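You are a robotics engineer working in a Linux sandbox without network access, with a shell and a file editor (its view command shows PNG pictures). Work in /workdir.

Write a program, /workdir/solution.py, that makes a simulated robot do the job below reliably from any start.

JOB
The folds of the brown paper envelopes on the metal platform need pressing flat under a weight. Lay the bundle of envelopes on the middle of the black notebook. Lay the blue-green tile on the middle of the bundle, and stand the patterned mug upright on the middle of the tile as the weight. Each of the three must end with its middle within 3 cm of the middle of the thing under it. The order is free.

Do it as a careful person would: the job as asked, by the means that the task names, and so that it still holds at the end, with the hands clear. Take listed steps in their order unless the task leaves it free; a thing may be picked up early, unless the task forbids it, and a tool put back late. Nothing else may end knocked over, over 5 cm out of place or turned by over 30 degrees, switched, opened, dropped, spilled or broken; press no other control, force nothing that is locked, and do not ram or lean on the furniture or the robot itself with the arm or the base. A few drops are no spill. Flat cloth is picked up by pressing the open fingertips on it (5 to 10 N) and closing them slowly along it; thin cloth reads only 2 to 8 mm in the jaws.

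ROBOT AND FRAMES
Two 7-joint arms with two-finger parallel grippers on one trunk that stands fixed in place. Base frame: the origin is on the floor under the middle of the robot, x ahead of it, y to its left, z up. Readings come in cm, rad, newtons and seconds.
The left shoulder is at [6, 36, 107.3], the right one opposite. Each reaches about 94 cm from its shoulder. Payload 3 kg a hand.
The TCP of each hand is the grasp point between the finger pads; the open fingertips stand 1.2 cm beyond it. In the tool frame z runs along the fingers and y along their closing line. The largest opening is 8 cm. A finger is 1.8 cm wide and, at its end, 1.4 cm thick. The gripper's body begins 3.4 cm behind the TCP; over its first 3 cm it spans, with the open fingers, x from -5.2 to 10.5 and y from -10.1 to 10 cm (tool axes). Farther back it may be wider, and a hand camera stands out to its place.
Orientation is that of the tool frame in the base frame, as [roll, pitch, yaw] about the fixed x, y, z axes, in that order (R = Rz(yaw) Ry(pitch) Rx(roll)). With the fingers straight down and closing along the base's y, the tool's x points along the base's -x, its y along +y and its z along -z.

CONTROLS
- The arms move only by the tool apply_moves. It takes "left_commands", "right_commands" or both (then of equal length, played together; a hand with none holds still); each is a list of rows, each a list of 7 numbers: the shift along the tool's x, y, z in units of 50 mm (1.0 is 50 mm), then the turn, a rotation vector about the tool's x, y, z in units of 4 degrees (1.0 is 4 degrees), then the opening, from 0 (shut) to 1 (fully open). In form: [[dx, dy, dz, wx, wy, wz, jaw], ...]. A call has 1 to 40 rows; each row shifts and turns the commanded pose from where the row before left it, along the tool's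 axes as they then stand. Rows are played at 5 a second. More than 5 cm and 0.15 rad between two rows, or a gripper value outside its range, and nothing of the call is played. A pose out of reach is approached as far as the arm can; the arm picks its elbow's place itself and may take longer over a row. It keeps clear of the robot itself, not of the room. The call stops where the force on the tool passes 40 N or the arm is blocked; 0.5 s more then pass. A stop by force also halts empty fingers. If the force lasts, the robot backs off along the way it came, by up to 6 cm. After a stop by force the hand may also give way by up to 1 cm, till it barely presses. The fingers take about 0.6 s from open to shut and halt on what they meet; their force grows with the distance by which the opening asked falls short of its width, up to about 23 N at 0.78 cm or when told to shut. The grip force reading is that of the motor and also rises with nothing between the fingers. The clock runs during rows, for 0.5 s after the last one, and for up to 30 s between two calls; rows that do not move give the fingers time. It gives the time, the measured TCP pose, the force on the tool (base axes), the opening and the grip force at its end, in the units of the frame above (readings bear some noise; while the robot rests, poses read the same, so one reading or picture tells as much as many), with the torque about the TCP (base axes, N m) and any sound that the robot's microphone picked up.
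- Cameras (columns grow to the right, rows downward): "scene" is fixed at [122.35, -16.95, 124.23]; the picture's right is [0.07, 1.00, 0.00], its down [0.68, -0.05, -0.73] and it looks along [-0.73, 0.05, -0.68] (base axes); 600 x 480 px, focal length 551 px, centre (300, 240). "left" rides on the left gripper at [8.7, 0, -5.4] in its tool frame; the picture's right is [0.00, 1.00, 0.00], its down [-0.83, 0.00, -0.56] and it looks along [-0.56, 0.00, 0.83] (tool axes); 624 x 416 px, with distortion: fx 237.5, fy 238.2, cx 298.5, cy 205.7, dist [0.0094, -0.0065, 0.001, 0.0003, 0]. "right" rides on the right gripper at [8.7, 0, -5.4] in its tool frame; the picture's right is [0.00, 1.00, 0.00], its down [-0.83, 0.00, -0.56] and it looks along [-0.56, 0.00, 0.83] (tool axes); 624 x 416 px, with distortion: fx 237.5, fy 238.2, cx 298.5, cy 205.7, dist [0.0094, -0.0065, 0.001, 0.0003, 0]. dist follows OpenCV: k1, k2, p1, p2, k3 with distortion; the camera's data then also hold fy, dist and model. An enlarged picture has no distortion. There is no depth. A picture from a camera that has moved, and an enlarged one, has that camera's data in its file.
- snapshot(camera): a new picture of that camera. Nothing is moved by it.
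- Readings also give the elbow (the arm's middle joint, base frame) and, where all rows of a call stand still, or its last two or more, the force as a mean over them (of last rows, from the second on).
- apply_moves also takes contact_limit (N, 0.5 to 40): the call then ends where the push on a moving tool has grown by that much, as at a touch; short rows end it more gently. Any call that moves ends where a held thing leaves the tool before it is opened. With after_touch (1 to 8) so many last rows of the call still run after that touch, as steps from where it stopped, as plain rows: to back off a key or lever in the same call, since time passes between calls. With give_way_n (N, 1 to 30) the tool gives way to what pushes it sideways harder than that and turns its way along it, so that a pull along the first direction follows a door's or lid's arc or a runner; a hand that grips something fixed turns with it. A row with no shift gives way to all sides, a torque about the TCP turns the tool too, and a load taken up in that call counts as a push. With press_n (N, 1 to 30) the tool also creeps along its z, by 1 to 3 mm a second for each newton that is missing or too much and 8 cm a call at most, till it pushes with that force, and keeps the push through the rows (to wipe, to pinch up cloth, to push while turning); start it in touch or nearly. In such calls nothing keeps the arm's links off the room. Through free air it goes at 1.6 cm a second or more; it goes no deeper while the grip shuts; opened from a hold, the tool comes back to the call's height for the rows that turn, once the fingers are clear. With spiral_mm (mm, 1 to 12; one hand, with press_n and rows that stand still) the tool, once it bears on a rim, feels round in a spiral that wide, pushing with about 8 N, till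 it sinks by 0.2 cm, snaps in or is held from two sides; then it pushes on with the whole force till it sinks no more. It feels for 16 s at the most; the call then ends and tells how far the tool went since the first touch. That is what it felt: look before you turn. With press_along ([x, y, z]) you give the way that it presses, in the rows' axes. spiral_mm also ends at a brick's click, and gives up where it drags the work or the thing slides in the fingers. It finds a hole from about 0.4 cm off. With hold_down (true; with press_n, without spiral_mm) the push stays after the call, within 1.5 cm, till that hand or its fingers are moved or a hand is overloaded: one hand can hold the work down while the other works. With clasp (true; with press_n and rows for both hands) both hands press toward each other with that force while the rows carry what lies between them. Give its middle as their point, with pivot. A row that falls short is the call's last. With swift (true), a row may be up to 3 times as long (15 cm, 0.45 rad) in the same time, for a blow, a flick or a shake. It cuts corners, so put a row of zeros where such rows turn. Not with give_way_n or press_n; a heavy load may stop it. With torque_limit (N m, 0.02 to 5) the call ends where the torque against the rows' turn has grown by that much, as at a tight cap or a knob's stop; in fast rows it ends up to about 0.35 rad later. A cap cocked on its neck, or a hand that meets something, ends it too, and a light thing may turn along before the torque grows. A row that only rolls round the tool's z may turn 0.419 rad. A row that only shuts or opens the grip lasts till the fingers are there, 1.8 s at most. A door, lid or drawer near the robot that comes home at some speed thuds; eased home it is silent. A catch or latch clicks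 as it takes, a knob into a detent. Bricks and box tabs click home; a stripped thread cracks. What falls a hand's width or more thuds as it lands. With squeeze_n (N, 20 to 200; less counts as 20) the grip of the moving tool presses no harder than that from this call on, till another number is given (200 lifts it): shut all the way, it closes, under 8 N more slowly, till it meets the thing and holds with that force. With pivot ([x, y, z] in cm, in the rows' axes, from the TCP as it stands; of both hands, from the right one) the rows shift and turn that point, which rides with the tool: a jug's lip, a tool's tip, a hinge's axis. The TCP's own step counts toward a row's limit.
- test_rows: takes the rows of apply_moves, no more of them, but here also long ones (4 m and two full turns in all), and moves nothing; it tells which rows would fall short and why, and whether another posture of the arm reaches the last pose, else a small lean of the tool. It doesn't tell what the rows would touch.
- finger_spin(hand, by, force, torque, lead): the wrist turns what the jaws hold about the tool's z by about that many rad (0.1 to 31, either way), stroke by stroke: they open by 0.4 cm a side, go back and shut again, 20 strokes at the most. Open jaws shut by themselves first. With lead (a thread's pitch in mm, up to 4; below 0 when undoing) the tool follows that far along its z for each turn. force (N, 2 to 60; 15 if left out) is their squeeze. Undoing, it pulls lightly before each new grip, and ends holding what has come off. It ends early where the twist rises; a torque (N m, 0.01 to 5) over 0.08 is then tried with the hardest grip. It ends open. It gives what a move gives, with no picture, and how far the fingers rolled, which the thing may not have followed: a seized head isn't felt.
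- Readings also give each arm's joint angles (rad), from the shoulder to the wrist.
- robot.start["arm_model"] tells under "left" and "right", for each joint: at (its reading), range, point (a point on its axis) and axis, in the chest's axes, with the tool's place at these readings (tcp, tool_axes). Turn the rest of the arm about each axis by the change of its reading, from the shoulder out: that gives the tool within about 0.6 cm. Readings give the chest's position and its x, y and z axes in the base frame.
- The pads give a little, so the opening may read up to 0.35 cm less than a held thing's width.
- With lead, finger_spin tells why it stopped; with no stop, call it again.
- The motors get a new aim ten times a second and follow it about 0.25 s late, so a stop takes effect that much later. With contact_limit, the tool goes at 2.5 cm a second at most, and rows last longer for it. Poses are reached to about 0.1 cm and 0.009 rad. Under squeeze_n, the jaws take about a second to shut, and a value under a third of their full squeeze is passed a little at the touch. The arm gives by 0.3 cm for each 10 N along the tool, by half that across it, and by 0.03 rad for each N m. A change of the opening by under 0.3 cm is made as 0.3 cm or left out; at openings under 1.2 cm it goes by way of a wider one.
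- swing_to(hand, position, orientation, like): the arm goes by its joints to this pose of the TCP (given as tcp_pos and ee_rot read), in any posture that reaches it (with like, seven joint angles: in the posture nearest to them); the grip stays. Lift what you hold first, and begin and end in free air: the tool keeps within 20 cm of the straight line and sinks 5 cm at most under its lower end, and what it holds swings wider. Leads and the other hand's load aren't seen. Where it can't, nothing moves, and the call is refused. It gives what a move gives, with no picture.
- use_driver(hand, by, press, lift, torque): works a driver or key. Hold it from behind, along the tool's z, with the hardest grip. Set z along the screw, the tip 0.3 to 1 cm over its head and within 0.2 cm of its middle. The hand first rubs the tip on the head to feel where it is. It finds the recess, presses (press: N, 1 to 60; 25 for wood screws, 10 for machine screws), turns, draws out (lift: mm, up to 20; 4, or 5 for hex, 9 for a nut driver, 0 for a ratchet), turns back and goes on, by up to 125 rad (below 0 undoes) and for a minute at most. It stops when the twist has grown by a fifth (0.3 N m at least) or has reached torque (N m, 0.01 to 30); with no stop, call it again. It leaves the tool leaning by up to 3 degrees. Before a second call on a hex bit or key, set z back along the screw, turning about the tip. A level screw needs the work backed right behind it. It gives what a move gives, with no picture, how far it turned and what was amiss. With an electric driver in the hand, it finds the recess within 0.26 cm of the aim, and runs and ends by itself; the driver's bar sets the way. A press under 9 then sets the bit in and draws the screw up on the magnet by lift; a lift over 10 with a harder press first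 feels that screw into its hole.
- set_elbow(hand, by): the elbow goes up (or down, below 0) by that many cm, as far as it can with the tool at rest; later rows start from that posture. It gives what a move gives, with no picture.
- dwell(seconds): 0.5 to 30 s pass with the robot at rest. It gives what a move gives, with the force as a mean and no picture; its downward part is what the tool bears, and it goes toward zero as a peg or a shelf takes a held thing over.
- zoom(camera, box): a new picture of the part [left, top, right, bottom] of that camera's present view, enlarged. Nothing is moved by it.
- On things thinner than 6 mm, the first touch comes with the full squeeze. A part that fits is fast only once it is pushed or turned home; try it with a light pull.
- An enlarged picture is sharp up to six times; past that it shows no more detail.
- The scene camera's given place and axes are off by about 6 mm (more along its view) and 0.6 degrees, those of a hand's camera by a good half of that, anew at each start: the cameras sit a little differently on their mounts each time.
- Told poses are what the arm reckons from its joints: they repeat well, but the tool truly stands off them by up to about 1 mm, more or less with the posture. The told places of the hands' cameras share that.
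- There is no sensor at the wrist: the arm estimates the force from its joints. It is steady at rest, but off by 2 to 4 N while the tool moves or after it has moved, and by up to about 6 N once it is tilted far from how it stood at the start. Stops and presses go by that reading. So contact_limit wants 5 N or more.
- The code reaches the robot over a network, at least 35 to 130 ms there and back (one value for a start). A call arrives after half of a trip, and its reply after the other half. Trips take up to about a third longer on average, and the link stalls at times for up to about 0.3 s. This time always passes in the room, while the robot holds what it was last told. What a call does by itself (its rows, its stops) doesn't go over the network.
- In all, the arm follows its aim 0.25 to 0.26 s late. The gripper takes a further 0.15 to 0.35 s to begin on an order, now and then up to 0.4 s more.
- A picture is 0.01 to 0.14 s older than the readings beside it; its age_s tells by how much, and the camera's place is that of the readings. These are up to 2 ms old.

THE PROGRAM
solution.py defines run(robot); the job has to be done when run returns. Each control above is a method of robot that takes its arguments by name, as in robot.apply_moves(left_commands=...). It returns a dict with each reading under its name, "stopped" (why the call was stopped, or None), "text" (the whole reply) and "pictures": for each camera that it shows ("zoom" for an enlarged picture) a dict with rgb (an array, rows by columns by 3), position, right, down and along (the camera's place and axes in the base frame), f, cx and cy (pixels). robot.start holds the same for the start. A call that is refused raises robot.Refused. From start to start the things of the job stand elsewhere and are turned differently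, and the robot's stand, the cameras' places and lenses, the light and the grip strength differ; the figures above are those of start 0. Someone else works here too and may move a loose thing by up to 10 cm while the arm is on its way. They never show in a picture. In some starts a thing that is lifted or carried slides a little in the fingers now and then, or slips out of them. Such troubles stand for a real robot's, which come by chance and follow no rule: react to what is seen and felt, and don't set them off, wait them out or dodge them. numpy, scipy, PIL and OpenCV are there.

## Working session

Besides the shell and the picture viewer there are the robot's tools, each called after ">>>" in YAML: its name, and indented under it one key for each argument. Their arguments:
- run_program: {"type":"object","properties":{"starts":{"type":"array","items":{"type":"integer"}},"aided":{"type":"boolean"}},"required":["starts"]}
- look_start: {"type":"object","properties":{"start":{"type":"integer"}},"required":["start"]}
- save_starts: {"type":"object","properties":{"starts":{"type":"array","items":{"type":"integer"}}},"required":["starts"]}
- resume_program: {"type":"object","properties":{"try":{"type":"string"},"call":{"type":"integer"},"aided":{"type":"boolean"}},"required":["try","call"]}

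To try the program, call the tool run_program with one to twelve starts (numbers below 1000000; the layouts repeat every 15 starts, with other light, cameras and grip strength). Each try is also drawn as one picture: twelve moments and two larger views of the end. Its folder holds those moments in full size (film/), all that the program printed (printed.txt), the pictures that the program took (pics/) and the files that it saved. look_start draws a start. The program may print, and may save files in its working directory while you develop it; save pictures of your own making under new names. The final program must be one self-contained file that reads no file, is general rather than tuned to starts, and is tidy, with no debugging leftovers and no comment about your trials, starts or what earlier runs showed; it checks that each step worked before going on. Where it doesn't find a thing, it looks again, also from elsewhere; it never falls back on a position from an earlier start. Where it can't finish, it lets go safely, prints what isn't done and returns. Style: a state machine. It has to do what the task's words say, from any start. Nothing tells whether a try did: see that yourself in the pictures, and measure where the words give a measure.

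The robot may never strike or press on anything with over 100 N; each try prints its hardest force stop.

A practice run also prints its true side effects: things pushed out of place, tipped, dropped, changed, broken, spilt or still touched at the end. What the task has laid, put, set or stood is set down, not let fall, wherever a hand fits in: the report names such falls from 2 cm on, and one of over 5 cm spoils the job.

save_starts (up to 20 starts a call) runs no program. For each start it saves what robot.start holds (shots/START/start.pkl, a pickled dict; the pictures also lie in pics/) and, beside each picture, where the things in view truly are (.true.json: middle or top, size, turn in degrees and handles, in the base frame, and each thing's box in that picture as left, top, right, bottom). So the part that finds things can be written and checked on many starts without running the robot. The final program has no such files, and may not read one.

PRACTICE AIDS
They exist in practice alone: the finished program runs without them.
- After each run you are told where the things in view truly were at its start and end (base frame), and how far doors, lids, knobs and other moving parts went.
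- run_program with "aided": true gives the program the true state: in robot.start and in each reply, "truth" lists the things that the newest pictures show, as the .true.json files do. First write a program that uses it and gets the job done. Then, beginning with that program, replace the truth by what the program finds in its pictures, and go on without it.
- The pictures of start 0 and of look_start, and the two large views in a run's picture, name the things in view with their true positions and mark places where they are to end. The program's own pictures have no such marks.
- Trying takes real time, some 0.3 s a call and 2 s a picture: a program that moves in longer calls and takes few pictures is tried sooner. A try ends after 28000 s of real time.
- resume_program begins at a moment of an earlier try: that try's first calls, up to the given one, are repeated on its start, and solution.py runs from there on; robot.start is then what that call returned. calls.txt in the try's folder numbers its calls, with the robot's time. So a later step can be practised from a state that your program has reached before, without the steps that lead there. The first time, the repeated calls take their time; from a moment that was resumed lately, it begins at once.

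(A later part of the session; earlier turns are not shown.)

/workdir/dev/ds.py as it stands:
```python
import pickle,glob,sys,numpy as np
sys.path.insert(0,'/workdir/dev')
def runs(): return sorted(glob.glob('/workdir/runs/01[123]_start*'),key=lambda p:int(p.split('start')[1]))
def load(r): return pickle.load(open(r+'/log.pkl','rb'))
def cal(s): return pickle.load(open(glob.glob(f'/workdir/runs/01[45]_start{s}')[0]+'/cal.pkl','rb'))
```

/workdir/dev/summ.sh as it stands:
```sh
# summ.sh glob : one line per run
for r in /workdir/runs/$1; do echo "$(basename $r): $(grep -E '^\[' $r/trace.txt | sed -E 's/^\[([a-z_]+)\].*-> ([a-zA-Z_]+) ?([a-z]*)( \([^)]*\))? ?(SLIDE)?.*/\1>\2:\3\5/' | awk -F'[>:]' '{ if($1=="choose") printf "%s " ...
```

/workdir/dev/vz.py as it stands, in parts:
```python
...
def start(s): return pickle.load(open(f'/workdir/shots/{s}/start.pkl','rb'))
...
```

>>> run_program:
  starts: [17,24,25,26,27,28,29,30,31,32,33,34]

```text
start 17: the program ran to its end; ended at 202 s after 165 calls; force stops 0; side effects: none; picture: runs/021_start17/film.png
truly, at the start (base frame, cm): bundle of envelopes middle [61.1, -15.5, 57.5], turned 45.0 degrees; notebook middle [50.1, 4.9, 57.5], turned 45.0 degrees; glazed tile middle [70.8, -27.2, 57.2], turned 45.0 degrees; patterned mug middle [39.8, 19.8, 62.1], turned 127.0 degrees; hop-up platform middle [55.1, -5.0, 28.4], turned -60.0 degrees
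truly, at the end (base frame, cm): bundle of envelopes middle [50.1, 5.2, 58.8], turned 25.0 degrees; notebook middle [50.2, 4.9, 57.5], turned 45.0 degrees; glazed tile middle [50.1, 5.0, 59.9], turned -5.0 degrees; patterned mug middle [49.6, 5.9, 65.6], turned 121.0 degrees
Done; offsets in cm: bundle 0.2, tile 0.1, mug 1.2

start 24: the program ran to its end; ended at 189 s after 152 calls; force stops 0; side effects: none; picture: runs/021_start24/film.png
truly, at the start (base frame, cm): bundle of envelopes middle [60.5, -8.2, 57.5], turned 45.0 degrees; notebook middle [44.9, 4.4, 57.5], turned 165.0 degrees; glazed tile middle [70.4, -23.1, 57.2], turned 45.0 degrees; patterned mug middle [29.2, 18.2, 62.1], turned 127.0 degrees
truly, at the end (base frame, cm): bundle of envelopes middle [44.3, 4.7, 58.8], turned 43.0 degrees; notebook middle [44.9, 4.4, 57.5], turned 165.0 degrees; glazed tile middle [44.4, 4.7, 59.9], turned 44.0 degrees; patterned mug middle [43.7, 5.6, 65.6], turned 123.0 degrees
Done; offsets in cm: bundle 0.3, tile 0.1, mug 1.2

start 25: the program ran to its end; ended at 270 s after 210 calls; force stops 0; side effects: none; picture: runs/021_start25/film.png
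truly, at the start (base frame, cm): bundle of envelopes middle [63.0, -6.9, 57.5], turned 45.0 degrees; notebook middle [48.8, 12.6, 57.5], turned -27.0 degrees; glazed tile middle [71.0, -27.5, 57.2], turned 45.0 degrees; patterned mug middle [32.9, 23.1, 62.1], turned 127.0 degrees; hop-up platform middle [51.6, -1.4, 28.4], turned -60.0 degrees
truly, at the end (base frame, cm): bundle of envelopes middle [48.6, 12.7, 58.8], turned 43.0 degrees; notebook middle [48.8, 12.6, 57.5], turned -27.0 degrees; glazed tile middle [48.4, 12.6, 59.9], turned 53.0 degrees; patterned mug middle [47.8, 13.3, 65.6], turned 131.0 degrees
Done; offsets in cm: bundle 0.2, tile 0.1, mug 1.1

start 26: the program ran to its end; ended at 211 s after 166 calls; force stops 0; side effects: none; picture: runs/021_start26/film.png
truly, at the start (base frame, cm): bundle of envelopes middle [58.5, 4.2, 57.5], turned 45.0 degrees; notebook middle [48.5, 19.3, 57.5], turned -48.0 degrees; glazed tile middle [70.6, -14.0, 57.2], turned 45.0 degrees; patterned mug middle [28.6, 23.8, 62.1], turned 127.0 degrees; hop-up platform middle [51.6, 5.6, 28.4], turned -60.0 degrees
truly, at the end (base frame, cm): bundle of envelopes middle [48.5, 19.1, 58.8], turned 41.0 degrees; notebook middle [48.5, 19.3, 57.5], turned -48.0 degrees; glazed tile middle [48.0, 18.8, 59.9], turned 40.0 degrees; patterned mug middle [47.1, 19.3, 65.6], turned 125.0 degrees
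Done; offsets in cm: bundle 0.4, tile 0.4, mug 1.5

start 27: the program ran to its end; ended at 240 s after 191 calls; force stops 0; side effects: none; picture: runs/021_start27/film.png
truly, at the start (base frame, cm): bundle of envelopes middle [61.5, -12.8, 57.5], turned 45.0 degrees; notebook middle [50.1, 4.9, 57.5], turned 45.0 degrees; glazed tile middle [74.3, -26.9, 57.2], turned 45.0 degrees; patterned mug middle [36.4, 17.4, 62.1], turned 127.0 degrees; hop-up platform middle [55.1, -5.0, 28.4], turned -60.0 degrees
truly, at the end (base frame, cm): bundle of envelopes middle [50.0, 4.9, 58.8], turned 34.0 degrees; notebook middle [50.1, 4.9, 57.5], turned 45.0 degrees; glazed tile middle [50.1, 4.9, 59.9], turned 43.0 degrees; patterned mug middle [49.2, 5.8, 65.6], turned 129.0 degrees
Done; offsets in cm: bundle 0.3, tile 0.2, mug 1.5

start 28: the program ran to its end; ended at 231 s after 186 calls; force stops 0; side effects: none; picture: runs/021_start28/film.png
truly, at the start (base frame, cm): bundle of envelopes middle [58.0, -11.1, 57.5], turned 45.0 degrees; notebook middle [45.3, 17.0, 57.5], turned -60.0 degrees; glazed tile middle [67.0, -23.5, 57.2], turned 45.0 degrees; patterned mug middle [25.8, 23.2, 62.1], turned 127.0 degrees
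truly, at the end (base frame, cm): bundle of envelopes middle [45.1, 17.0, 58.8], turned 48.0 degrees; notebook middle [45.3, 17.0, 57.5], turned -60.0 degrees; glazed tile middle [44.6, 16.9, 59.9], turned 47.0 degrees; patterned mug middle [44.0, 17.6, 65.6], turned 128.0 degrees
Done; offsets in cm: bundle 0.5, tile 0.3, mug 1.0

start 29: the program ran to its end; ended at 239 s after 180 calls; force stops 0; side effects: none; picture: runs/021_start29/film.png
truly, at the start (base frame, cm): bundle of envelopes middle [62.2, -5.5, 57.5], turned 45.0 degrees; notebook middle [44.2, 4.9, 57.5], turned 144.0 degrees; glazed tile middle [67.1, -23.9, 57.2], turned 45.0 degrees; patterned mug middle [30.4, 15.8, 62.1], turned 127.0 degrees; hop-up platform middle [51.6, -1.4, 28.4], turned -60.0 degrees
truly, at the end (base frame, cm): bundle of envelopes middle [43.8, 5.3, 58.8], turned 32.0 degrees; notebook middle [44.2, 4.9, 57.5], turned 143.0 degrees; glazed tile middle [43.7, 5.1, 59.9], turned 13.0 degrees; patterned mug middle [42.9, 5.9, 65.6], turned 124.0 degrees
Done; offsets in cm: bundle 0.4, tile 0.1, mug 1.3

start 30: the program ran to its end; ended at 247 s after 200 calls; force stops 0; side effects: none; picture: runs/021_start30/film.png
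truly, at the start (base frame, cm): bundle of envelopes middle [64.3, -8.5, 57.5], turned 45.0 degrees; notebook middle [53.7, 8.5, 57.5], turned 45.0 degrees; glazed tile middle [78.7, -24.9, 57.2], turned 45.0 degrees; patterned mug middle [40.1, 21.9, 62.1], turned 127.0 degrees
truly, at the end (base frame, cm): bundle of envelopes middle [53.7, 8.5, 58.8], turned 36.0 degrees; notebook middle [53.7, 8.5, 57.5], turned 45.0 degrees; glazed tile middle [53.6, 8.6, 59.9], turned 46.0 degrees; patterned mug middle [53.1, 9.5, 65.6], turned 132.0 degrees
Done; offsets in cm: bundle 0.1, tile 0.1, mug 1.2

start 31: the program ran to its end; ended at 333 s after 257 calls; force stops 0; side effects: none; picture: runs/021_start31/film.png
truly, at the start (base frame, cm): bundle of envelopes middle [56.9, -7.6, 57.5], turned 45.0 degrees; notebook middle [46.6, 8.5, 57.5], turned 45.0 degrees; glazed tile middle [74.0, -24.7, 57.2], turned 45.0 degrees; patterned mug middle [35.9, 24.0, 62.1], turned 127.0 degrees; hop-up platform middle [51.6, -1.4, 28.4], turned -59.0 degrees
truly, at the end (base frame, cm): bundle of envelopes middle [46.5, 8.3, 58.8], turned 24.0 degrees; notebook middle [46.6, 8.5, 57.5], turned 45.0 degrees; glazed tile middle [46.3, 8.3, 59.9], turned 33.0 degrees; patterned mug middle [45.7, 8.9, 65.6], turned 124.0 degrees
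Done; offsets in cm: bundle 0.1, tile 0.2, mug 1.0

start 32: the program ran to its end; ended at 231 s after 192 calls; force stops 0; side effects: none; picture: runs/021_start32/film.png
truly, at the start (base frame, cm): bundle of envelopes middle [61.1, -15.5, 57.5], turned 45.0 degrees; notebook middle [50.1, 4.9, 57.5], turned 45.0 degrees; glazed tile middle [70.8, -27.2, 57.2], turned 45.0 degrees; patterned mug middle [39.8, 19.8, 62.1], turned 127.0 degrees
truly, at the end (base frame, cm): bundle of envelopes middle [50.2, 5.4, 58.8], turned 14.0 degrees; notebook middle [50.2, 4.9, 57.5], turned 45.0 degrees; glazed tile middle [50.2, 5.4, 59.9], turned 13.0 degrees; patterned mug middle [49.7, 6.6, 65.6], turned 124.0 degrees
Done; offsets in cm: bundle 0.3, tile 0.2, mug 1.1

start 33: the program ran to its end; ended at 194 s after 154 calls; force stops 0; side effects: none; picture: runs/021_start33/film.png
truly, at the start (base frame, cm): bundle of envelopes middle [62.6, -5.4, 57.5], turned 45.0 degrees; notebook middle [49.4, 9.9, 57.5], turned 57.0 degrees; glazed tile middle [75.2, -21.9, 57.2], turned 45.0 degrees; patterned mug middle [31.1, 23.7, 62.1], turned 127.0 degrees
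truly, at the end (base frame, cm): bundle of envelopes middle [49.4, 9.8, 58.8], turned 46.0 degrees; notebook middle [49.4, 9.9, 57.5], turned 57.0 degrees; glazed tile middle [49.3, 9.7, 59.9], turned 46.0 degrees; patterned mug middle [48.6, 10.2, 65.6], turned 132.0 degrees
Done; offsets in cm: bundle 0.0, tile 0.1, mug 1.1

start 34: the program ran to its end; ended at 187 s after 152 calls; force stops 0; side effects: none; picture: runs/021_start34/film.png
truly, at the start (base frame, cm): bundle of envelopes middle [60.2, -8.2, 57.5], turned 45.0 degrees; notebook middle [43.9, 4.2, 57.5], turned -134.0 degrees; glazed tile middle [69.3, -25.5, 57.2], turned 45.0 degrees; patterned mug middle [31.8, 19.2, 62.1], turned 127.0 degrees
truly, at the end (base frame, cm): bundle of envelopes middle [43.8, 4.0, 58.8], turned 25.0 degrees; notebook middle [43.9, 4.2, 57.5], turned -134.0 degrees; glazed tile middle [43.8, 3.9, 59.9], turned 25.0 degrees; patterned mug middle [43.0, 4.7, 65.6], turned 131.0 degrees
Done; offsets in cm: bundle 0.5, tile 0.6, mug 1.6
```

```bash
cd /workdir/dev; sh summ.sh '021*'; grep -E "left the tool|SHORT|passed its" /workdir/runs/021*/trace.txt | cut -c15-190; for r in /workdir/runs/021*; do echo $(basename $r) $(grep ' sag ' $r/trace.txt | tail -1); done
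```

```text
021_start17: H feel_platform <bundle> A! <bundle> <tile> <mug> finish  z=56.81
021_start24: H feel_platform <bundle> <tile> <mug> finish  z=56.83
021_start25: H feel_platform <bundle> <tile> <tile> <tile> <mug> finish  z=56.83
021_start26: H feel_platform <bundle> <tile> <mug> A! <mug> finish  z=56.90
021_start27: H feel_platform <bundle> A! <bundleSLIDE> <bundle> <tile> <mug> finish  z=56.81
021_start28: H feel_platform <bundle> <tile> <tile> <mug> finish  z=56.81
021_start29: H feel_platform H feel_platform H <bundle> <tile> <mug> finish  z=58.00
021_start30: H feel_platform <bundle> A! <bundleSLIDE> <bundle> <tile> <mug> finish  z=56.82
021_start31: H feel_platform <bundleSLIDE> <bundle> <tile> <tile> <tile> <tile> <mug> finish  z=56.79
021_start32: H feel_platform <bundle> <tile> A! <tile> <tile> <mug> finish  z=56.85
021_start33: H feel_platform <bundle> <tile> <mug> finish  z=56.82
021_start34: H feel_platform <bundle> <tile> <mug> finish  z=56.84
021_start25/trace.txt:      r [71.03, -27.6, 61.74] F[-0.3, 0.9, -2.6] w6.25  stopped in row 8 (right hand): the held thing left the tool 
021_start25/trace.txt:      r [64.13, -15.8, 61.86] F[1.1, 0.9, -0.7] w6.25  stopped in row 5 (right hand): the held thing left the tool 
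021_start28/trace.txt:      r [67.0, -23.49, 60.73] F[-0.3, -1.3, -0.2] w6.28  stopped in row 6 (right hand): the held thing left the tool 
021_start31/trace.txt:      r [73.99, -24.61, 60.28] F[0.7, -1.3, -1.3] w6.26  stopped in row 5 (right hand): the held thing left the tool 
021_start31/trace.txt:      r [65.53, -14.84, 61.83] F[1.4, 0.4, -1.1] w6.26  stopped in row 5 (right hand): the held thing left the tool 
021_start31/trace.txt:      r [61.59, -10.02, 61.75] F[0.9, 0.2, -0.5] w6.26  stopped in row 8 (right hand): the held thing left the tool 
021_start32/trace.txt:      r [68.53, -20.86, 60.5] F[0.3, 0.6, 0.1] w6.28  stopped in row 6 (right hand): the held thing left the tool 
021_start17 sag [-0.1 0.74 0.07]
021_start24 sag [-0.1 0.77 0.05]
021_start25 sag [-0.1 0.74 0.05]
021_start26 sag [-0.1 0.93 0.07]
021_start27 sag [-0.1 0.94 0.05]
021_start28 sag [0. 0.87 0.07]
021_start29 sag [0. 0.88 0.04]
021_start30 sag [-0.1 0.58 0.06]
021_start31 sag [0.1 0.88 0.04]
021_start32 sag [-0.2 0.9 0.02]
021_start33 sag [0. 0.89 0.03]
021_start34 sag [-0.2 0.83 0.05]
```

View /workdir/runs/021_start31/film.png

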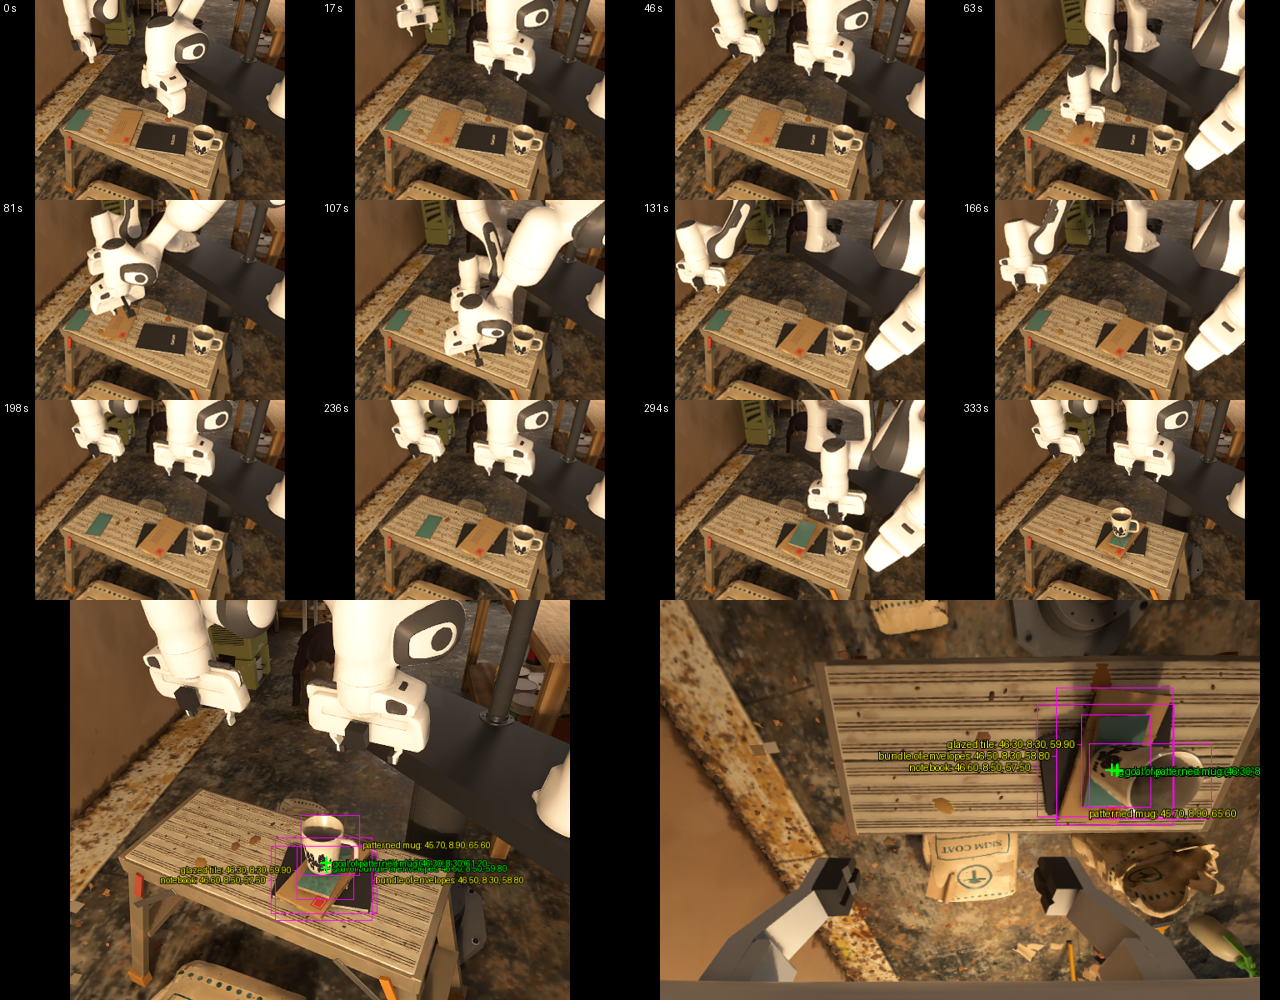

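```bash
cd /workdir/runs; head -60 021_start29/trace.txt | cut -c1-230; echo; grep -A22 'approach mug' 021_start26/trace.txt | head -40 | cut -c1-200
```

```text
[calibrate] t=9 cpu=0.1 -> find_platform{'left': array([-0.17,  0.07, -0.04]), 'right': array([0.19, 0.12, 0.09])}
[find_platform] t=10 cpu=0.7 -> survey (51.0 -1.0 58.0 y-60 t0) z=58.00
    look0 n(43.7 4.4 58.0 y53 t0) b(61.9 -5.4 58.0 y46 t0) t(66.6 -23.4 58.0 y45 t0) m(31.7 14.0 58.0 y-75 t0) rim 0.78@29 0.36@39 handle 1.4/0.9
[survey] t=12 cpu=0.5 -> find_handle
    look1 m(32.5 15.1 58.0 y-60 t0) rim 0.87@26 0.44@36 handle 2.0/1.7
    look2 m(31.6 15.5 58.0 y120 t0) rim 0.79@26 0.43@39 handle 1.8/1.8
    look3 m(32.6 14.0 58.0 y-140 t0) rim 0.84@27 0.44@36 handle 1.6/0.5
    look4 m(30.8 13.6 58.0 y115 t0) rim 0.78@27 0.45@39 handle 1.3/0.8
[find_handle] t=36 cpu=1.2 -> choose
[choose] t=36 cpu=0.0 -> feel_platform
      l [48.12, 45.95, 90.02] F[1.2, -0.8, -1.9] w7.99   
      r [53.08, -20.61, 76.85] F[-1.2, -1.6, 0.7] w1.49   
    look5 m(32.6 11.7 58.0 y-90 t0) rim 0.91@49 0.65@45 handle 0.0/0.0
[feel_platform] t=43 cpu=0.4 -> withdraw (51.0 -1.0 58.0 y-60 t0) z=58.00
[withdraw] t=43 cpu=0.0 -> survey
    look6 n(43.7 4.4 58.0 y53 t0) b(61.8 -5.5 58.0 y46 t0) t(66.7 -23.4 58.0 y45 t0) m(31.7 14.0 58.0 y-60 t0) rim 0.78@30 0.39@38 handle 1.5/1.1
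[survey] t=48 cpu=0.5 -> find_handle
    look7 m(32.6 14.9 58.0 y-60 t0) rim 0.85@27 0.41@58 handle 1.7/1.6
    look8 m(31.6 15.5 58.0 y125 t0) rim 0.81@26 0.41@36 handle 1.8/1.6
    look9 m(32.6 14.0 58.0 y-140 t0) rim 0.86@27 0.41@58 handle 1.7/0.3
[find_handle] t=65 cpu=0.9 -> choose
[choose] t=65 cpu=0.0 -> feel_platform
      l [47.85, 45.99, 89.97] F[0.6, -2.0, -0.1] w7.99   
      r [53.17, -20.62, 76.85] F[-3.2, 0.6, 0.0] w1.45   
    look10 m= rim 0.90@48 0.61@45
      r [53.1, -20.52, 62.3] F[-1.1, 0.1, 0.8] w1.45   
      r [53.07, -20.51, 61.72] F[-1.0, -0.1, -0.4] w1.45   
      r [53.06, -20.53, 58.09] F[-2.5, 0.1, 2.4] w1.45  stopped in row 26 (right hand): TOUCH 
[feel_platform] t=82 cpu=0.2 -> withdraw (51.0 -1.0 56.8 y-60 t0) z=56.82
[withdraw] t=86 cpu=0.0 -> survey
    look11 n(43.7 4.9 56.8 y52 t0) b(62.5 -5.7 56.8 y45 t0) t(67.3 -24.0 56.8 y46 t0) m(31.5 14.0 56.8 y-140 t0) rim 0.87@30 0.35@38 handle 1.8/1.2
[survey] t=91 cpu=0.5 -> find_handle
    look12 m(31.5 14.3 56.8 y125 t0) rim 0.85@27 0.48@77 handle 3.6/1.8
[find_handle] t=100 cpu=0.3 -> choose
[choose] t=100 cpu=0.1 -> approach bundle ('left', 'right') carry goal(43.7 4.9 58.1 y32 t0) score 7.4 (66.4 5.8 58.3 y90 t8) (58.6 -17.2 58.3 y-90 t8)
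    look13 b(62.2 -5.4 56.8 y45 t0) m= rim 0.30@16 0.58@52
    look14 b(62.3 -5.4 56.8 y45 t0) m? rim 0.05@8 0.21@10
    look15 b(62.2 -5.5 56.8 y45 t0) m? rim 0.00@53 0.00@68
    look16 b(62.2 -5.5 56.8 y45 t0) m? rim 0.00@53 0.00@68
[approach] t=110 cpu=1.0 -> grip
      l [66.07, 7.03, 60.4] F[0.4, 0.6, -0.7] w3.04 | r [58.41, -18.04, 60.39] F[-1.7, -0.1, 1.2] w3.00 sq 0.6 span 26.21  
      l [66.05, 7.02, 60.1] F[0.0, -1.5, -1.6] w3.04 | r [58.36, -17.99, 60.16] F[0.3, 0.0, 0.3] w3.00 sq -0.8 span 26.17  
      l [66.03, 7.04, 58.21] F[-0.2, -0.6, -1.5] w3.04 | r [58.35, -17.95, 58.19] F[0.0, -2.1, 0.2] w3.00 sq 0.7 span 26.14 stopped in row 16 (right hand): TOUCH 
      l [66.03, 7.04, 58.21] F[0.2, -1.4, -1.2] w3.04 | r [58.45, -17.99, 58.19] F[1.1, -1.3, -0.6] w3.00 sq -0.2 span 26.15  
      l [66.08, 6.26, 58.21] F[-1.0, -2.1, -1.7] w3.04 | r [58.36, -17.23, 58.22] F[-0.8, -0.1, 0.5] w3.00 sq -1.0 span 24.73  
      l [66.07, 6.08, 58.22] F[4.5, 8.6, -1.2] w3.10 | r [58.53, -16.93, 58.22] F[-5.9, -12.1, 4.0] w3.07 sq 11.5 span 24.21  
[grip] t=121 cpu=0.0 -> carry
      l [66.1, 6.02, 60.35] F[5.9, 9.2, -0.9] w3.10 | r [58.41, -16.87, 60.17] F[-6.0, -12.0, -1.8] w3.07 sq 11.9 span 24.15  
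    look17 n? m? rim 0.00@53 0.00@67
      l [62.08, 8.47, 60.46] F[4.7, 8.8, -0.1] w3.10 | r [53.11, -13.97, 60.19] F[-6.0, -10.1, -0.5] w3.07 sq 10.8 span 24.17  NOTE ['the left forearm leant on something, up to 13 N']
    look18 n= m? rim 0.00@49 0.00@61
      l [58.02, 10.88, 60.49] F[5.9, 8.2, -1.5] w3.10 | r [47.91, -11.04, 60.26] F[-7.7, -9.1, -0.8] w3.07 sq 10.7 span 24.14  NOTE ['the left forearm leant on something, up to 8 N']
    look19 n= m? rim 0.00@45 0.00@55
      l [54.11, 13.16, 60.54] F[6.0, 9.5, -1.7] w3.10 | r [42.74, -8.12, 60.26] F[-7.1, -10.0, -0.4] w3.07 sq 11.7 span 24.13  
    look20 n= m? rim 0.00@42 0.00@49
      l [50.04, 15.58, 60.5] F[5.0, 6.6, -2.3] w3.07 | r [37.51, -5.06, 60.29] F[-6.1, -7.4, -1.2] w3.07 sq 8.9 span 24.15  
[carry] t=131 cpu=1.1 -> set_down
      l [50.03, 15.65, 59.55] F[1.3, -0.1, -1.5] w3.04 | r [37.48, -5.07, 59.44] F[-1.9, -2.3, 1.1] w3.00 sq 1.8 span 24.22 stopped in row 8 (right hand): TOUCH 
[set_down] t=133 cpu=0.0 -> release
[release] t=135 cpu=0.0 -> withdraw

[choose] t=143 cpu=0.2 -> approach mug ('right',) carry goal(48.2 17.7 60.4 y119 t0) score 7.5 (31.3 19.2 65.1 y-145 t7)
    look22 m(29.9 22.5 56.9 y125 t0) rim 0.90@45 0.78@17 handle 8.1/1.6
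    look23 m= rim 0.90@45 0.77@15 handle 8.5/1.7
    look24 m(33.6 25.7 56.9 y120 t0) rim 0.88@40 0.49@17 handle 2.2/1.7
[approach] t=155 cpu=1.0 -> withdraw
[withdraw] t=159 cpu=0.0 -> survey
    look25 n(48.5 19.1 56.9 y44 t0) b(48.2 18.8 58.2 y40 t0) t(47.8 18.4 59.6 y40 t0) m(33.3 25.8 56.9 y120 t0) rim 0.90@30 0.43@40 handle 3.4/1.4
[survey] t=164 cpu=0.6 -> choose
[choose] t=164 cpu=0.3 -> approach mug ('right',) carry goal(48.2 17.7 60.4 y120 t0) score 7.5 (35.2 22.6 65.1 y-150 t7)
    look26 m(34.1 26.0 56.9 y120 t0) rim 0.89@40 0.80@17 handle 4.2/1.2
    look27 m= rim 0.90@40 0.78@15 handle 4.9/2.0
    look28 m(33.9 25.9 56.9 y120 t0) rim 0.71@40 0.65@12 handle 5.2/2.7
    look29 m= rim 0.72@40 0.64@13 handle 5.1/2.6
[approach] t=177 cpu=1.5 -> grip
      r [35.86, 22.71, 69.29] F[-0.3, 0.6, 2.0] w3.16   
      r [35.73, 22.71, 69.09] F[-1.0, 0.5, -0.2] w3.16   
      r [35.81, 22.6, 65.04] F[0.3, 0.4, 0.9] w3.16   
      r [35.78, 22.6, 65.05] F[-0.3, 0.9, 0.5] w0.56   
[grip] t=187 cpu=0.0 -> carry
      r [35.81, 22.62, 69.93] F[-0.4, 0.6, -1.3] w0.56   
    sag [0.   0.92 0.08] 
    look30 t=
      r [40.54, 19.93, 69.94] F[-1.0, 0.6, -3.9] w0.56   
    sag [0.   0.89 0.03] 
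    look31 t=
      r [45.33, 17.13, 69.94] F[-0.7, 1.1, -2.8] w0.56   
    sag [0.   0.93 0.03] 
    look32 t=
      r [50.13, 14.42, 69.98] F[-1.0, 1.7, -1.5] w0.56   
    sag [-0.1   0.93  0.07] 
[carry] t=197 cpu=0.7 -> set_down
```

```bash
cd /workdir/runs; grep -o "NOTE.*" */trace.txt | sed -E 's/[0-9.]+ N//; s/row [0-9]+.*//' | sort | uniq -c | sort -k2 | head -60; cd ../dev; python - <<'E'
import ds,numpy as np
L=ds.load('/workdir/runs/021_start29')
for i in range(13,21):
    r=L[i]['readings']; print(i,r['t'],r['left_joint angles'],r['left_elbow'],r['right_joint angles'],r['right_elbow'])
print(L[17]['readings']['text'])
E
ls /workdir/runs/021_start29/film
```

```text
     15 019_start9/trace.txt:NOTE ['right hand out of reach, approached as far as the arm can: 
      1 020_start9/trace.txt:NOTE ['right hand out of reach, approached as far as the arm can: 
      2 021_start29/trace.txt:NOTE ['the left forearm leant on something, up to ']
13 103.9 [-1.922, -1.194, 2.166, 1.63, 1.318, 1.035, -1.824] [23.08, 9.2, 114.7] [0.787, 0.658, -0.428, 2.124, 0.869, 0.508, -1.911] [26.29, -20.51, 127.7]
14 107.0 [-2.009, -1.368, 2.283, 1.504, 1.428, 0.93, -1.861] [25.2, 9.6, 108.37] [0.684, 0.908, -0.284, 1.97, 1.051, 0.403, -2.058] [30.6, -19.01, 120.49]
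15 108.5 [-2.07, -1.414, 2.363, 1.429, 1.403, 0.862, -1.838] [26.47, 10.6, 106.4] [0.637, 1.011, -0.237, 1.888, 1.077, 0.372, -2.098] [32.1, -19.11, 117.3]
16 109.6 [-2.084, -1.4, 2.391, 1.429, 1.368, 0.834, -1.829] [26.71, 10.7, 106.7] [0.639, 1.011, -0.234, 1.895, 1.087, 0.358, -2.1] [32.1, -19.0, 117.29]
17 122.5 [-2.354, -1.272, 2.768, 1.408, 0.916, 0.588, -1.676] [31.0, 15.11, 109.28] [0.506, 1.031, -0.094, 1.874, 0.846, 0.272, -1.936] [33.83, -21.5, 116.49]
18 124.6 [-2.344, -1.169, 2.813, 1.62, 0.986, 0.487, -1.845] [30.4, 14.89, 112.48] [0.525, 0.988, 0.002, 1.998, 0.93, 0.138, -1.908] [32.7, -20.51, 117.81]
19 126.7 [-2.36, -1.084, 2.869, 1.792, 1.063, 0.393, -2.021] [30.0, 15.31, 115.0] [0.532, 0.967, 0.113, 2.089, 1.007, 0.012, -1.88] [32.01, -19.69, 118.5]
20 128.8 [-2.328, -1.033, 2.868, 1.922, 1.232, 0.367, -2.244] [29.11, 14.91, 116.6] [0.513, 0.974, 0.251, 2.15, 1.079, -0.127, -1.843] [31.69, -19.2, 118.4]
t: 122.5
left_tcp_pos: [66.1, 6.02, 60.35]
left_ee_rot: [3.138, 0.133, 1.582]
left_ft_force: [5.9, 9.2, -0.9]
left_wrist_torque: [0.14, -0.07, 0.16]
left_gripper_width: 3.1
left_gripper_force: 2.6
left_joint angles: [-2.354, -1.272, 2.768, 1.408, 0.916, 0.588, -1.676]
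left_elbow: [31.0, 15.11, 109.28]
right_tcp_pos: [58.41, -16.87, 60.17]
right_ee_rot: [3.135, 0.133, -1.569]
right_ft_force: [-6.0, -12.0, -1.8]
right_wrist_torque: [0.08, -0.1, 0.09]
right_gripper_width: 3.07
right_gripper_force: 2.9
right_joint angles: [0.506, 1.031, -0.094, 1.874, 0.846, 0.272, -1.936]
right_elbow: [33.83, -21.5, 116.49]
left joints allow a turn about the tool's z of: [1.92, -3.84]
right joints allow a turn about the tool's z of: [4.189, -2.967]
chest position: [0.02, -0.01, 107.3]
chest axes: [[1.0, 0.0, -0.0001], [0.0, 1.0, 0.0001], [0.0001, -0.0001, 1.0]]
00_0s.png
01_12s.png
02_36s.png
03_48s.png
04_72s.png
05_91s.png
06_116s.png
07_131s.png
08_158s.png
09_178s.png
10_213s.png
11_239s.png
```

View /workdir/runs/021_start29/film.png

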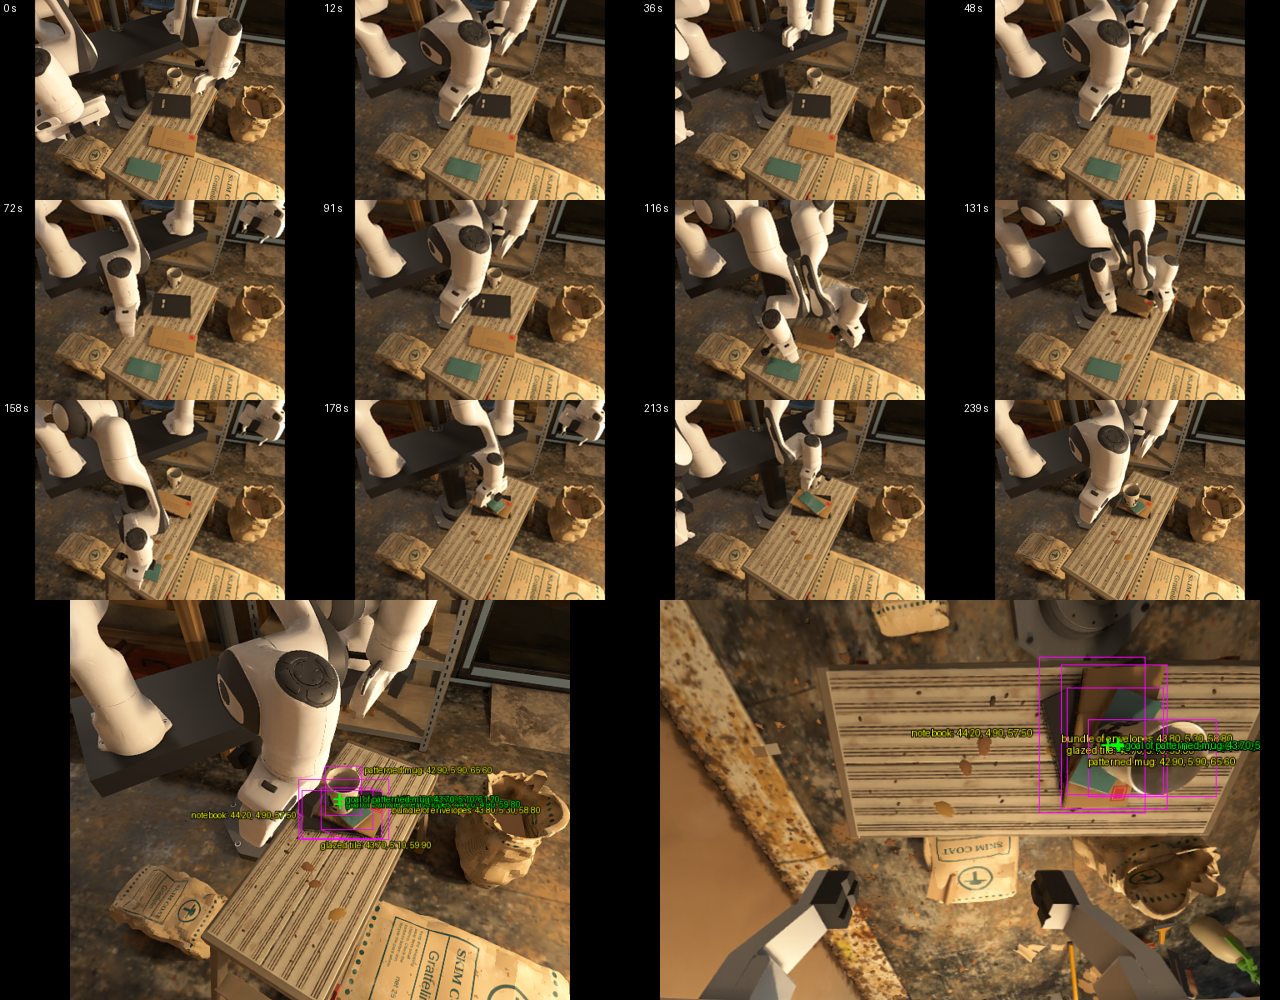

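```bash
cd /workdir/dev; cat > fk.py <<'E'
import ds,numpy as np,glob,pickle,sys
from scipy.spatial.transform import Rotation as R
np.set_printoptions(precision=2,suppress=True,linewidth=200)
M=pickle.load(open(glob.glob('/workdir/shots/*/start.pkl')[0],'rb'))['arm_model']
def fk(h,q):
    m=M[h]; P=np.array(m['point']+[m['tcp']],float); A=np.array(m['axis'],float)
    for i in range(7):
        r=R.from_rotvec(A[i]*(q[i]-m['at'][i])); P[i+1:]=r.apply(P[i+1:]-P[i])+P[i]
        if i<6: A[i+1:]=r.apply(A[i+1:])
    return P+[0,0,107.3],A
def pts(h,q):
    P,A=fk(h,q); return np.vstack([np.linspace(P[3],P[4]-25*A[4],6),np.linspace(P[4]-25*A[4],P[4],12),np.linspace(P[4],P[6]-10.7*A[6],4),np.linspace(P[6]-10.7*A[6],P[6],4)])
def dist(r):
    a,b=(pts(h,r[h+'_joint angles']) for h in('left','right')); D=np.linalg.norm(a[:,None]-b[None],axis=-1); return D.min(),np.unravel_index(D.argmin(),D.shape)
if __name__=='__main__':
  for r in sorted(glob.glob('/workdir/runs/'+sys.argv[1])):
    try: L=ds.load(r)
    except Exception: continue
    d=[dist(e['readings']) for e in L]; i=int(np.argmin([x[0] for x in d])); e=L[i]['readings']
    print(r[14:],'%.1f'%d[i][0],[int(k) for k in d[i][1]],L[i]['state'],i,np.array(e['left_joint angles']),np.array(e['right_joint angles']),e['left_elbow'][1],e['right_elbow'][1])
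E
python fk.py '0[12][0-9]*' | tail -48; python - <<'E'
import ds,numpy as np
L=ds.load('/workdir/runs/021_start29')
for i in range(0,14):
    r=L[i]['readings']; print(i,L[i]['state'],r['left_joint angles'],r['left_elbow'])
E
```

```text
0 survey [0.333, -0.052, 0.216, 2.588, 0.274, 0.721, 0.857] [11.4, 32.18, 139.28]
1 find_handle [0.201, 0.08, 0.215, 2.777, -0.051, 0.29, -2.073] [16.02, 32.19, 138.19]
2 find_handle [-0.557, -0.335, 1.314, 3.032, 1.052, 0.377, -1.768] [3.1, 24.8, 137.79]
3 find_handle [-1.686, -0.286, 2.374, 2.569, 0.504, 0.412, -3.178] [13.4, 22.1, 135.9]
4 find_handle [-0.246, -0.614, 1.625, 2.883, 1.269, 0.649, 0.632] [-9.99, 23.51, 132.91]
5 feel_platform [-0.89, -0.005, 0.607, 2.569, 0.4, 0.67, -2.121] [13.82, 38.2, 138.9]
6 survey [-0.909, -0.426, 1.475, 2.539, 0.782, 0.93, 0.489] [4.9, 21.21, 136.41]
7 find_handle [-1.719, -0.136, 2.229, 2.768, 0.368, 0.305, -2.382] [13.8, 27.81, 137.9]
8 find_handle [-0.679, -0.639, 1.527, 2.991, 1.333, 0.66, -1.923] [-3.19, 17.9, 132.91]
9 find_handle [-1.3, -0.51, 2.035, 2.522, 0.909, 0.581, -3.447] [8.09, 16.12, 133.1]
10 feel_platform [-1.871, -0.536, 1.587, 2.508, 0.997, 0.997, -2.532] [18.7, 22.91, 134.4]
11 survey [-1.019, -1.049, 1.527, 2.485, 1.246, 1.386, 0.209] [-1.21, 8.51, 123.39]
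12 find_handle [-1.175, -0.688, 1.848, 2.669, 1.262, 0.693, -2.969] [4.9, 12.8, 130.3]
13 approach [-1.922, -1.194, 2.166, 1.63, 1.318, 1.035, -1.824] [23.08, 9.2, 114.7]Traceback (most recent call last):
  File "/workdir/dev/fk.py", line 19, in <module>
    d=[dist(e['readings']) for e in L]; i=int(np.argmin([x[0] for x in d])); e=L[i]['readings']
                                              ~~~~~~~~~^^^^^^^^^^^^^^^^^^^
    return _wrapfunc(a, 'argmin', axis=axis, out=out, **kwds)
    return _wrapit(obj, method, *args, **kwds)
    result = getattr(arr, method)(*args, **kwds)
ValueError: attempt to get argmin of an empty sequence
```

```bash
cd /workdir/dev; sed -i 's/    except Exception: continue/    except Exception: continue\n    if not L: continue/' fk.py; python fk.py '0[12][5-9]*'; python fk.py '021*'
```

```text
016_start0 28.0 [5, 25] carry 13 [ 0.07  1.4   0.52  1.29 -0.58  0.47 -0.85] [-0.11  1.05  0.28  1.93  0.2   0.19 -1.79] 29.59 -37.2
016_start1 26.6 [24, 25] carry 14 [ 0.02  1.15  0.37  1.75 -0.68  0.34 -0.86] [ 0.31  0.96  0.18  2.19  0.32 -0.08 -1.36] 32.4 -25.09
017_start17 24.1 [5, 25] carry 8 [ 0.15  1.45  0.58  1.19 -0.79  0.65 -0.67] [ 0.02  0.98  0.13  2.06  0.17  0.09 -1.65] 26.81 -34.2
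017_start18 26.4 [24, 25] carry 8 [ 0.14  1.26  0.32  1.44 -0.41  0.45 -0.94] [ 0.2   1.03  0.13  1.92  0.11  0.18 -1.43] 28.8 -28.71
017_start19 26.4 [7, 25] carry 8 [ 0.06  1.29  0.45  1.47 -0.7   0.48 -0.71] [ 0.15  1.    0.13  2.02  0.13  0.1  -1.49] 30.39 -30.11
017_start20 24.7 [5, 25] carry 8 [ 0.12  1.41  0.53  1.23 -0.73  0.62 -0.74] [ 0.08  1.    0.13  2.    0.19  0.13 -1.61] 27.9 -32.3
017_start21 28.2 [8, 25] approach 4 [ 0.3   0.89  0.21  1.62 -0.04  0.59 -1.12] [-0.2   0.63  0.39  2.2  -0.26  0.34 -1.2 ] 25.7 -37.9
017_start22 26.3 [20, 25] carry 9 [ 0.37  1.04  0.11  1.9   0.21  0.14 -1.35] [ 0.24  0.97  0.15  2.18 -0.23 -0.04 -1.01] 23.8 -27.62
017_start23 26.4 [7, 25] carry 8 [ 0.09  1.28  0.41  1.45 -0.6   0.48 -0.81] [ 0.22  1.    0.11  2.    0.31  0.12 -1.6 ] 29.69 -28.28
017_start24 26.1 [7, 25] carry 8 [ 0.05  1.31  0.48  1.45 -0.75  0.5  -0.7 ] [ 0.15  0.99  0.14  2.03  0.13  0.11 -1.49] 30.6 -30.39
018_start11 26.5 [24, 25] carry 9 [-0.08  1.06  0.25  1.93 -0.51  0.18 -1.02] [ 0.53  1.03  0.11  1.94  0.15  0.11 -1.13] 36.52 -19.5
018_start12 26.2 [8, 25] carry 8 [ 0.34  1.31  0.25  1.29 -0.26  0.51 -0.93] [ 0.05  1.    0.14  2.02  0.1   0.12 -1.54] 23.2 -33.19
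018_start2 24.4 [5, 25] carry 8 [ 0.17  1.44  0.55  1.19 -0.74  0.64 -0.69] [ 0.02  0.98  0.14  2.06  0.19  0.1  -1.68] 26.31 -34.31
018_start3 26.2 [8, 25] carry 8 [ 0.08  1.29  0.4   1.42 -0.55  0.49 -0.87] [ 0.2   1.03  0.13  1.92  0.12  0.17 -1.43] 30.3 -28.69
018_start5 25.0 [5, 25] carry 8 [ 0.13  1.41  0.52  1.22 -0.71  0.62 -0.76] [ 0.08  1.    0.13  2.    0.2   0.13 -1.61] 27.7 -32.29
018_start8 25.8 [5, 25] approach 8 [-0.05  0.95  0.67  1.78 -0.75  0.61 -0.55] [-0.    0.47  0.2   2.45  0.27  0.21 -1.68] 32.29 -34.51
019_start0 27.8 [5, 25] carry 13 [ 0.07  1.43  0.54  1.25 -0.57  0.49 -0.89] [-0.1   1.05  0.27  1.93  0.24  0.19 -1.79] 29.5 -36.9
019_start13 26.6 [24, 25] carry 10 [ 0.08  1.07  0.26  1.9  -0.57  0.18 -0.82] [ 0.37  0.97  0.17  2.15  0.38 -0.04 -1.46] 31.41 -23.6
019_start4 26.3 [20, 25] carry 10 [ 0.26  1.03  0.17  1.95 -0.09  0.15 -1.34] [ 0.44  0.96  0.09  2.3  -0.15 -0.2  -0.73] 26.59 -22.31
019_start6 26.5 [24, 25] carry 10 [ 0.24  1.07  0.18  1.85 -0.13  0.19 -1.15] [ 0.25  0.98  0.15  2.15 -0.24 -0.02 -0.97] 27.19 -27.3
019_start7 26.5 [20, 25] carry 10 [ 0.26  0.99  0.14  2.05  0.12  0.04 -1.34] [ 0.38  0.97  0.15  2.19 -0.04 -0.06 -1.08] 27.01 -23.5
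019_start9 26.4 [7, 25] carry 8 [ 0.08  1.29  0.44  1.46 -0.68  0.48 -0.74] [ 0.18  0.99  0.13  2.03  0.25  0.1  -1.58] 30.0 -29.5
021_start17 24.6 [5, 25] approach 4 [-0.01  1.09  0.7   1.52 -0.76  0.74 -0.64] [-0.06  0.54  0.18  2.3   0.15  0.29 -1.62] 31.01 -35.82
021_start24 26.7 [24, 25] carry 9 [ 0.31  1.08  0.15  1.8  -0.06  0.21 -1.12] [ 0.15  0.98  0.15  2.14 -0.36 -0.01 -0.98] 25.11 -30.1
021_start25 26.1 [7, 25] carry 8 [ 0.08  1.32  0.44  1.37 -0.6   0.52 -0.84] [ 0.17  1.02  0.13  1.93  0.15  0.16 -1.48] 29.9 -29.5
021_start26 26.4 [20, 23] approach 27 [-0.05  0.02 -0.23  2.58  0.43  0.63 -2.14] [ 1.52  0.9  -0.46  1.72  0.78  0.66  0.06] 38.31 -7.01
021_start27 24.7 [5, 25] carry 17 [ 0.18  1.41  0.53  1.23 -0.73  0.62 -0.69] [ 0.02  0.98  0.14  2.08  0.21  0.09 -1.68] 26.2 -34.21
021_start28 26.5 [24, 25] carry 8 [ 0.25  1.23  0.31  1.51 -0.45  0.4  -0.79] [ 0.11  0.96  0.15  2.13  0.26  0.04 -1.65] 25.61 -31.49
021_start29 22.1 [17, 19] carry 20 [-2.33 -1.03  2.87  1.92  1.23  0.37 -2.24] [ 0.51  0.97  0.25  2.15  1.08 -0.13 -1.84] 14.91 -19.2
021_start30 26.7 [19, 25] carry 19 [-2.21 -1.24  2.54  1.68  1.5   0.78 -2.29] [ 0.2   1.04  0.32  2.06  0.33 -0.05 -1.46] 13.1 -27.31
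021_start31 26.3 [24, 25] carry 15 [ 0.1   1.1   0.29  1.84 -0.5   0.24 -1.01] [ 0.35  0.96  0.2   2.24  0.38 -0.13 -1.33] 30.38 -23.91
021_start32 26.9 [5, 25] carry 8 [ 0.06  1.46  0.63  1.26 -0.77  0.53 -0.74] [-0.14  1.    0.27  2.04  0.4   0.13 -1.97] 29.29 -38.2
021_start33 26.5 [24, 25] carry 10 [ 0.04  1.04  0.22  1.97 -0.42  0.13 -0.96] [ 0.43  0.99  0.13  2.06  0.13  0.04 -1.22] 32.9 -22.0
021_start34 26.4 [24, 25] carry 10 [ 0.21  1.04  0.19  1.94 -0.25  0.15 -1.22] [ 0.44  0.95  0.09  2.31 -0.13 -0.2  -0.73] 27.81 -22.4
```

```bash
cd /workdir/dev; python - <<'E'
import ds,numpy as np,glob
L=ds.load('/workdir/runs/021_start30')
for i in range(0,20):
    r=L[i]['readings']; print(i,L[i]['state'],r['left_joint angles'],r['left_elbow'],r['left_tcp_pos'])
import collections
for st in ('survey','find_handle','approach','carry'):
  for h in('left','right'):
    A=np.array([e['readings'][h+'_joint angles'] for r in glob.glob('/workdir/runs/0[12][0-9]*') if r[-11:-8]>='016' or r[-10:-7]>='016' if not r.endswith(('t29','t30','019_start9','020_start9')) and glob.glob(r+'/log.pkl') for e in ds.load(r) if e.get('state')==st])
    print(st,h,len(A),np.percentile(A[:,2],[0,2,50,98,100]).round(2),np.percentile(A[:,1],[0,2,50,98,100]).round(2))
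E
```

```text
0 survey [-0.333, 0.113, 0.789, 2.433, 0.122, 0.744, 0.881] [16.8, 33.49, 138.0] [46.76, 13.67, 90.52]
1 find_handle [-0.846, 0.328, 0.894, 2.594, -0.658, 0.419, -1.618] [20.81, 43.11, 135.53] [48.24, 28.92, 82.44]
2 feel_platform [-1.916, 0.171, 1.599, 2.611, 0.138, 0.567, -1.806] [11.99, 43.7, 138.48] [47.9, 45.97, 89.53]
3 survey [-1.937, -0.136, 2.405, 2.423, 0.372, 0.768, 0.709] [14.88, 28.3, 137.8] [46.76, 13.73, 89.73]
4 approach [-2.159, -1.045, 2.492, 1.517, 0.962, 0.848, -1.653] [27.09, 13.29, 117.49] [68.36, 3.77, 75.93]
5 approach [-2.192, -1.276, 2.522, 1.375, 1.105, 0.789, -1.695] [28.59, 12.61, 110.01] [68.03, 4.07, 65.78]
6 survey [-1.264, -0.728, 1.682, 2.356, 1.018, 1.143, 0.265] [7.19, 12.79, 130.31] [46.77, 13.79, 89.97]
7 approach [-1.553, 0.052, 1.265, 2.597, 0.361, 0.583, -1.97] [13.9, 40.02, 138.69] [48.06, 45.96, 88.85]
8 approach [-1.553, 0.052, 1.265, 2.597, 0.361, 0.583, -1.97] [13.9, 40.02, 138.69] [48.05, 45.96, 88.86]
9 approach [-1.553, 0.052, 1.265, 2.597, 0.361, 0.583, -1.97] [13.9, 40.02, 138.69] [48.05, 45.95, 88.86]
10 approach [-1.553, 0.052, 1.265, 2.597, 0.361, 0.583, -1.97] [13.9, 40.02, 138.69] [48.05, 45.95, 88.86]
11 survey [-1.265, -0.714, 1.695, 2.356, 1.002, 1.126, 0.281] [7.42, 13.1, 130.51] [46.75, 13.67, 89.8]
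12 approach [-2.135, -1.108, 2.473, 1.428, 1.162, 0.874, -1.635] [27.0, 12.41, 115.59] [68.84, -1.14, 75.83]
13 approach [-2.171, -1.326, 2.506, 1.288, 1.293, 0.813, -1.663] [28.29, 12.1, 108.5] [68.33, -0.85, 65.9]
14 approach [-2.203, -1.429, 2.525, 1.185, 1.319, 0.78, -1.651] [28.91, 12.82, 105.1] [68.46, -0.86, 61.85]
15 approach [-2.199, -1.433, 2.522, 1.185, 1.314, 0.782, -1.635] [28.8, 12.7, 105.01] [68.37, -0.84, 61.77]
16 carry [-2.204, -1.491, 2.512, 1.11, 1.318, 0.782, -1.595] [28.89, 13.1, 103.2] [68.48, -1.74, 60.38]
17 carry [-2.189, -1.375, 2.539, 1.354, 1.393, 0.763, -1.852] [28.49, 12.42, 106.8] [66.22, 3.59, 60.46]
18 carry [-2.192, -1.292, 2.548, 1.541, 1.459, 0.752, -2.086] [28.49, 12.5, 109.39] [64.0, 8.94, 60.54]
19 carry [-2.215, -1.239, 2.543, 1.679, 1.503, 0.775, -2.293] [28.99, 13.1, 111.21] [61.8, 14.25, 60.47]
survey left 298 [-0.71 -0.36  0.36  0.7   0.77] [-0.16 -0.15 -0.01  0.14  0.16]
survey right 298 [-0.96 -0.9  -0.36  0.2   0.21] [0.3  0.32 0.42 0.63 0.68]
find_handle left 34 [-0.36 -0.35  0.17  0.33  0.34] [-0.06 -0.06  0.12  0.31  0.48]
find_handle right 34 [-0.69 -0.69 -0.03  0.08  0.08] [-0.01 -0.01  0.01  0.05  0.05]
approach left 844 [-1.31 -0.84 -0.01  0.64  0.78] [0.01 0.02 0.04 1.37 1.43]
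approach right 844 [-1.14 -0.83 -0.15  0.32  0.55] [0.01 0.02 0.84 1.25 1.29]
carry left 404 [-1.3  -1.11  0.04  0.55  0.65] [0.01 0.01 0.04 1.4  1.46]
carry right 404 [-1.14 -0.84 -0.1   0.3   0.51] [0.01 0.01 1.   1.24 1.29]
```

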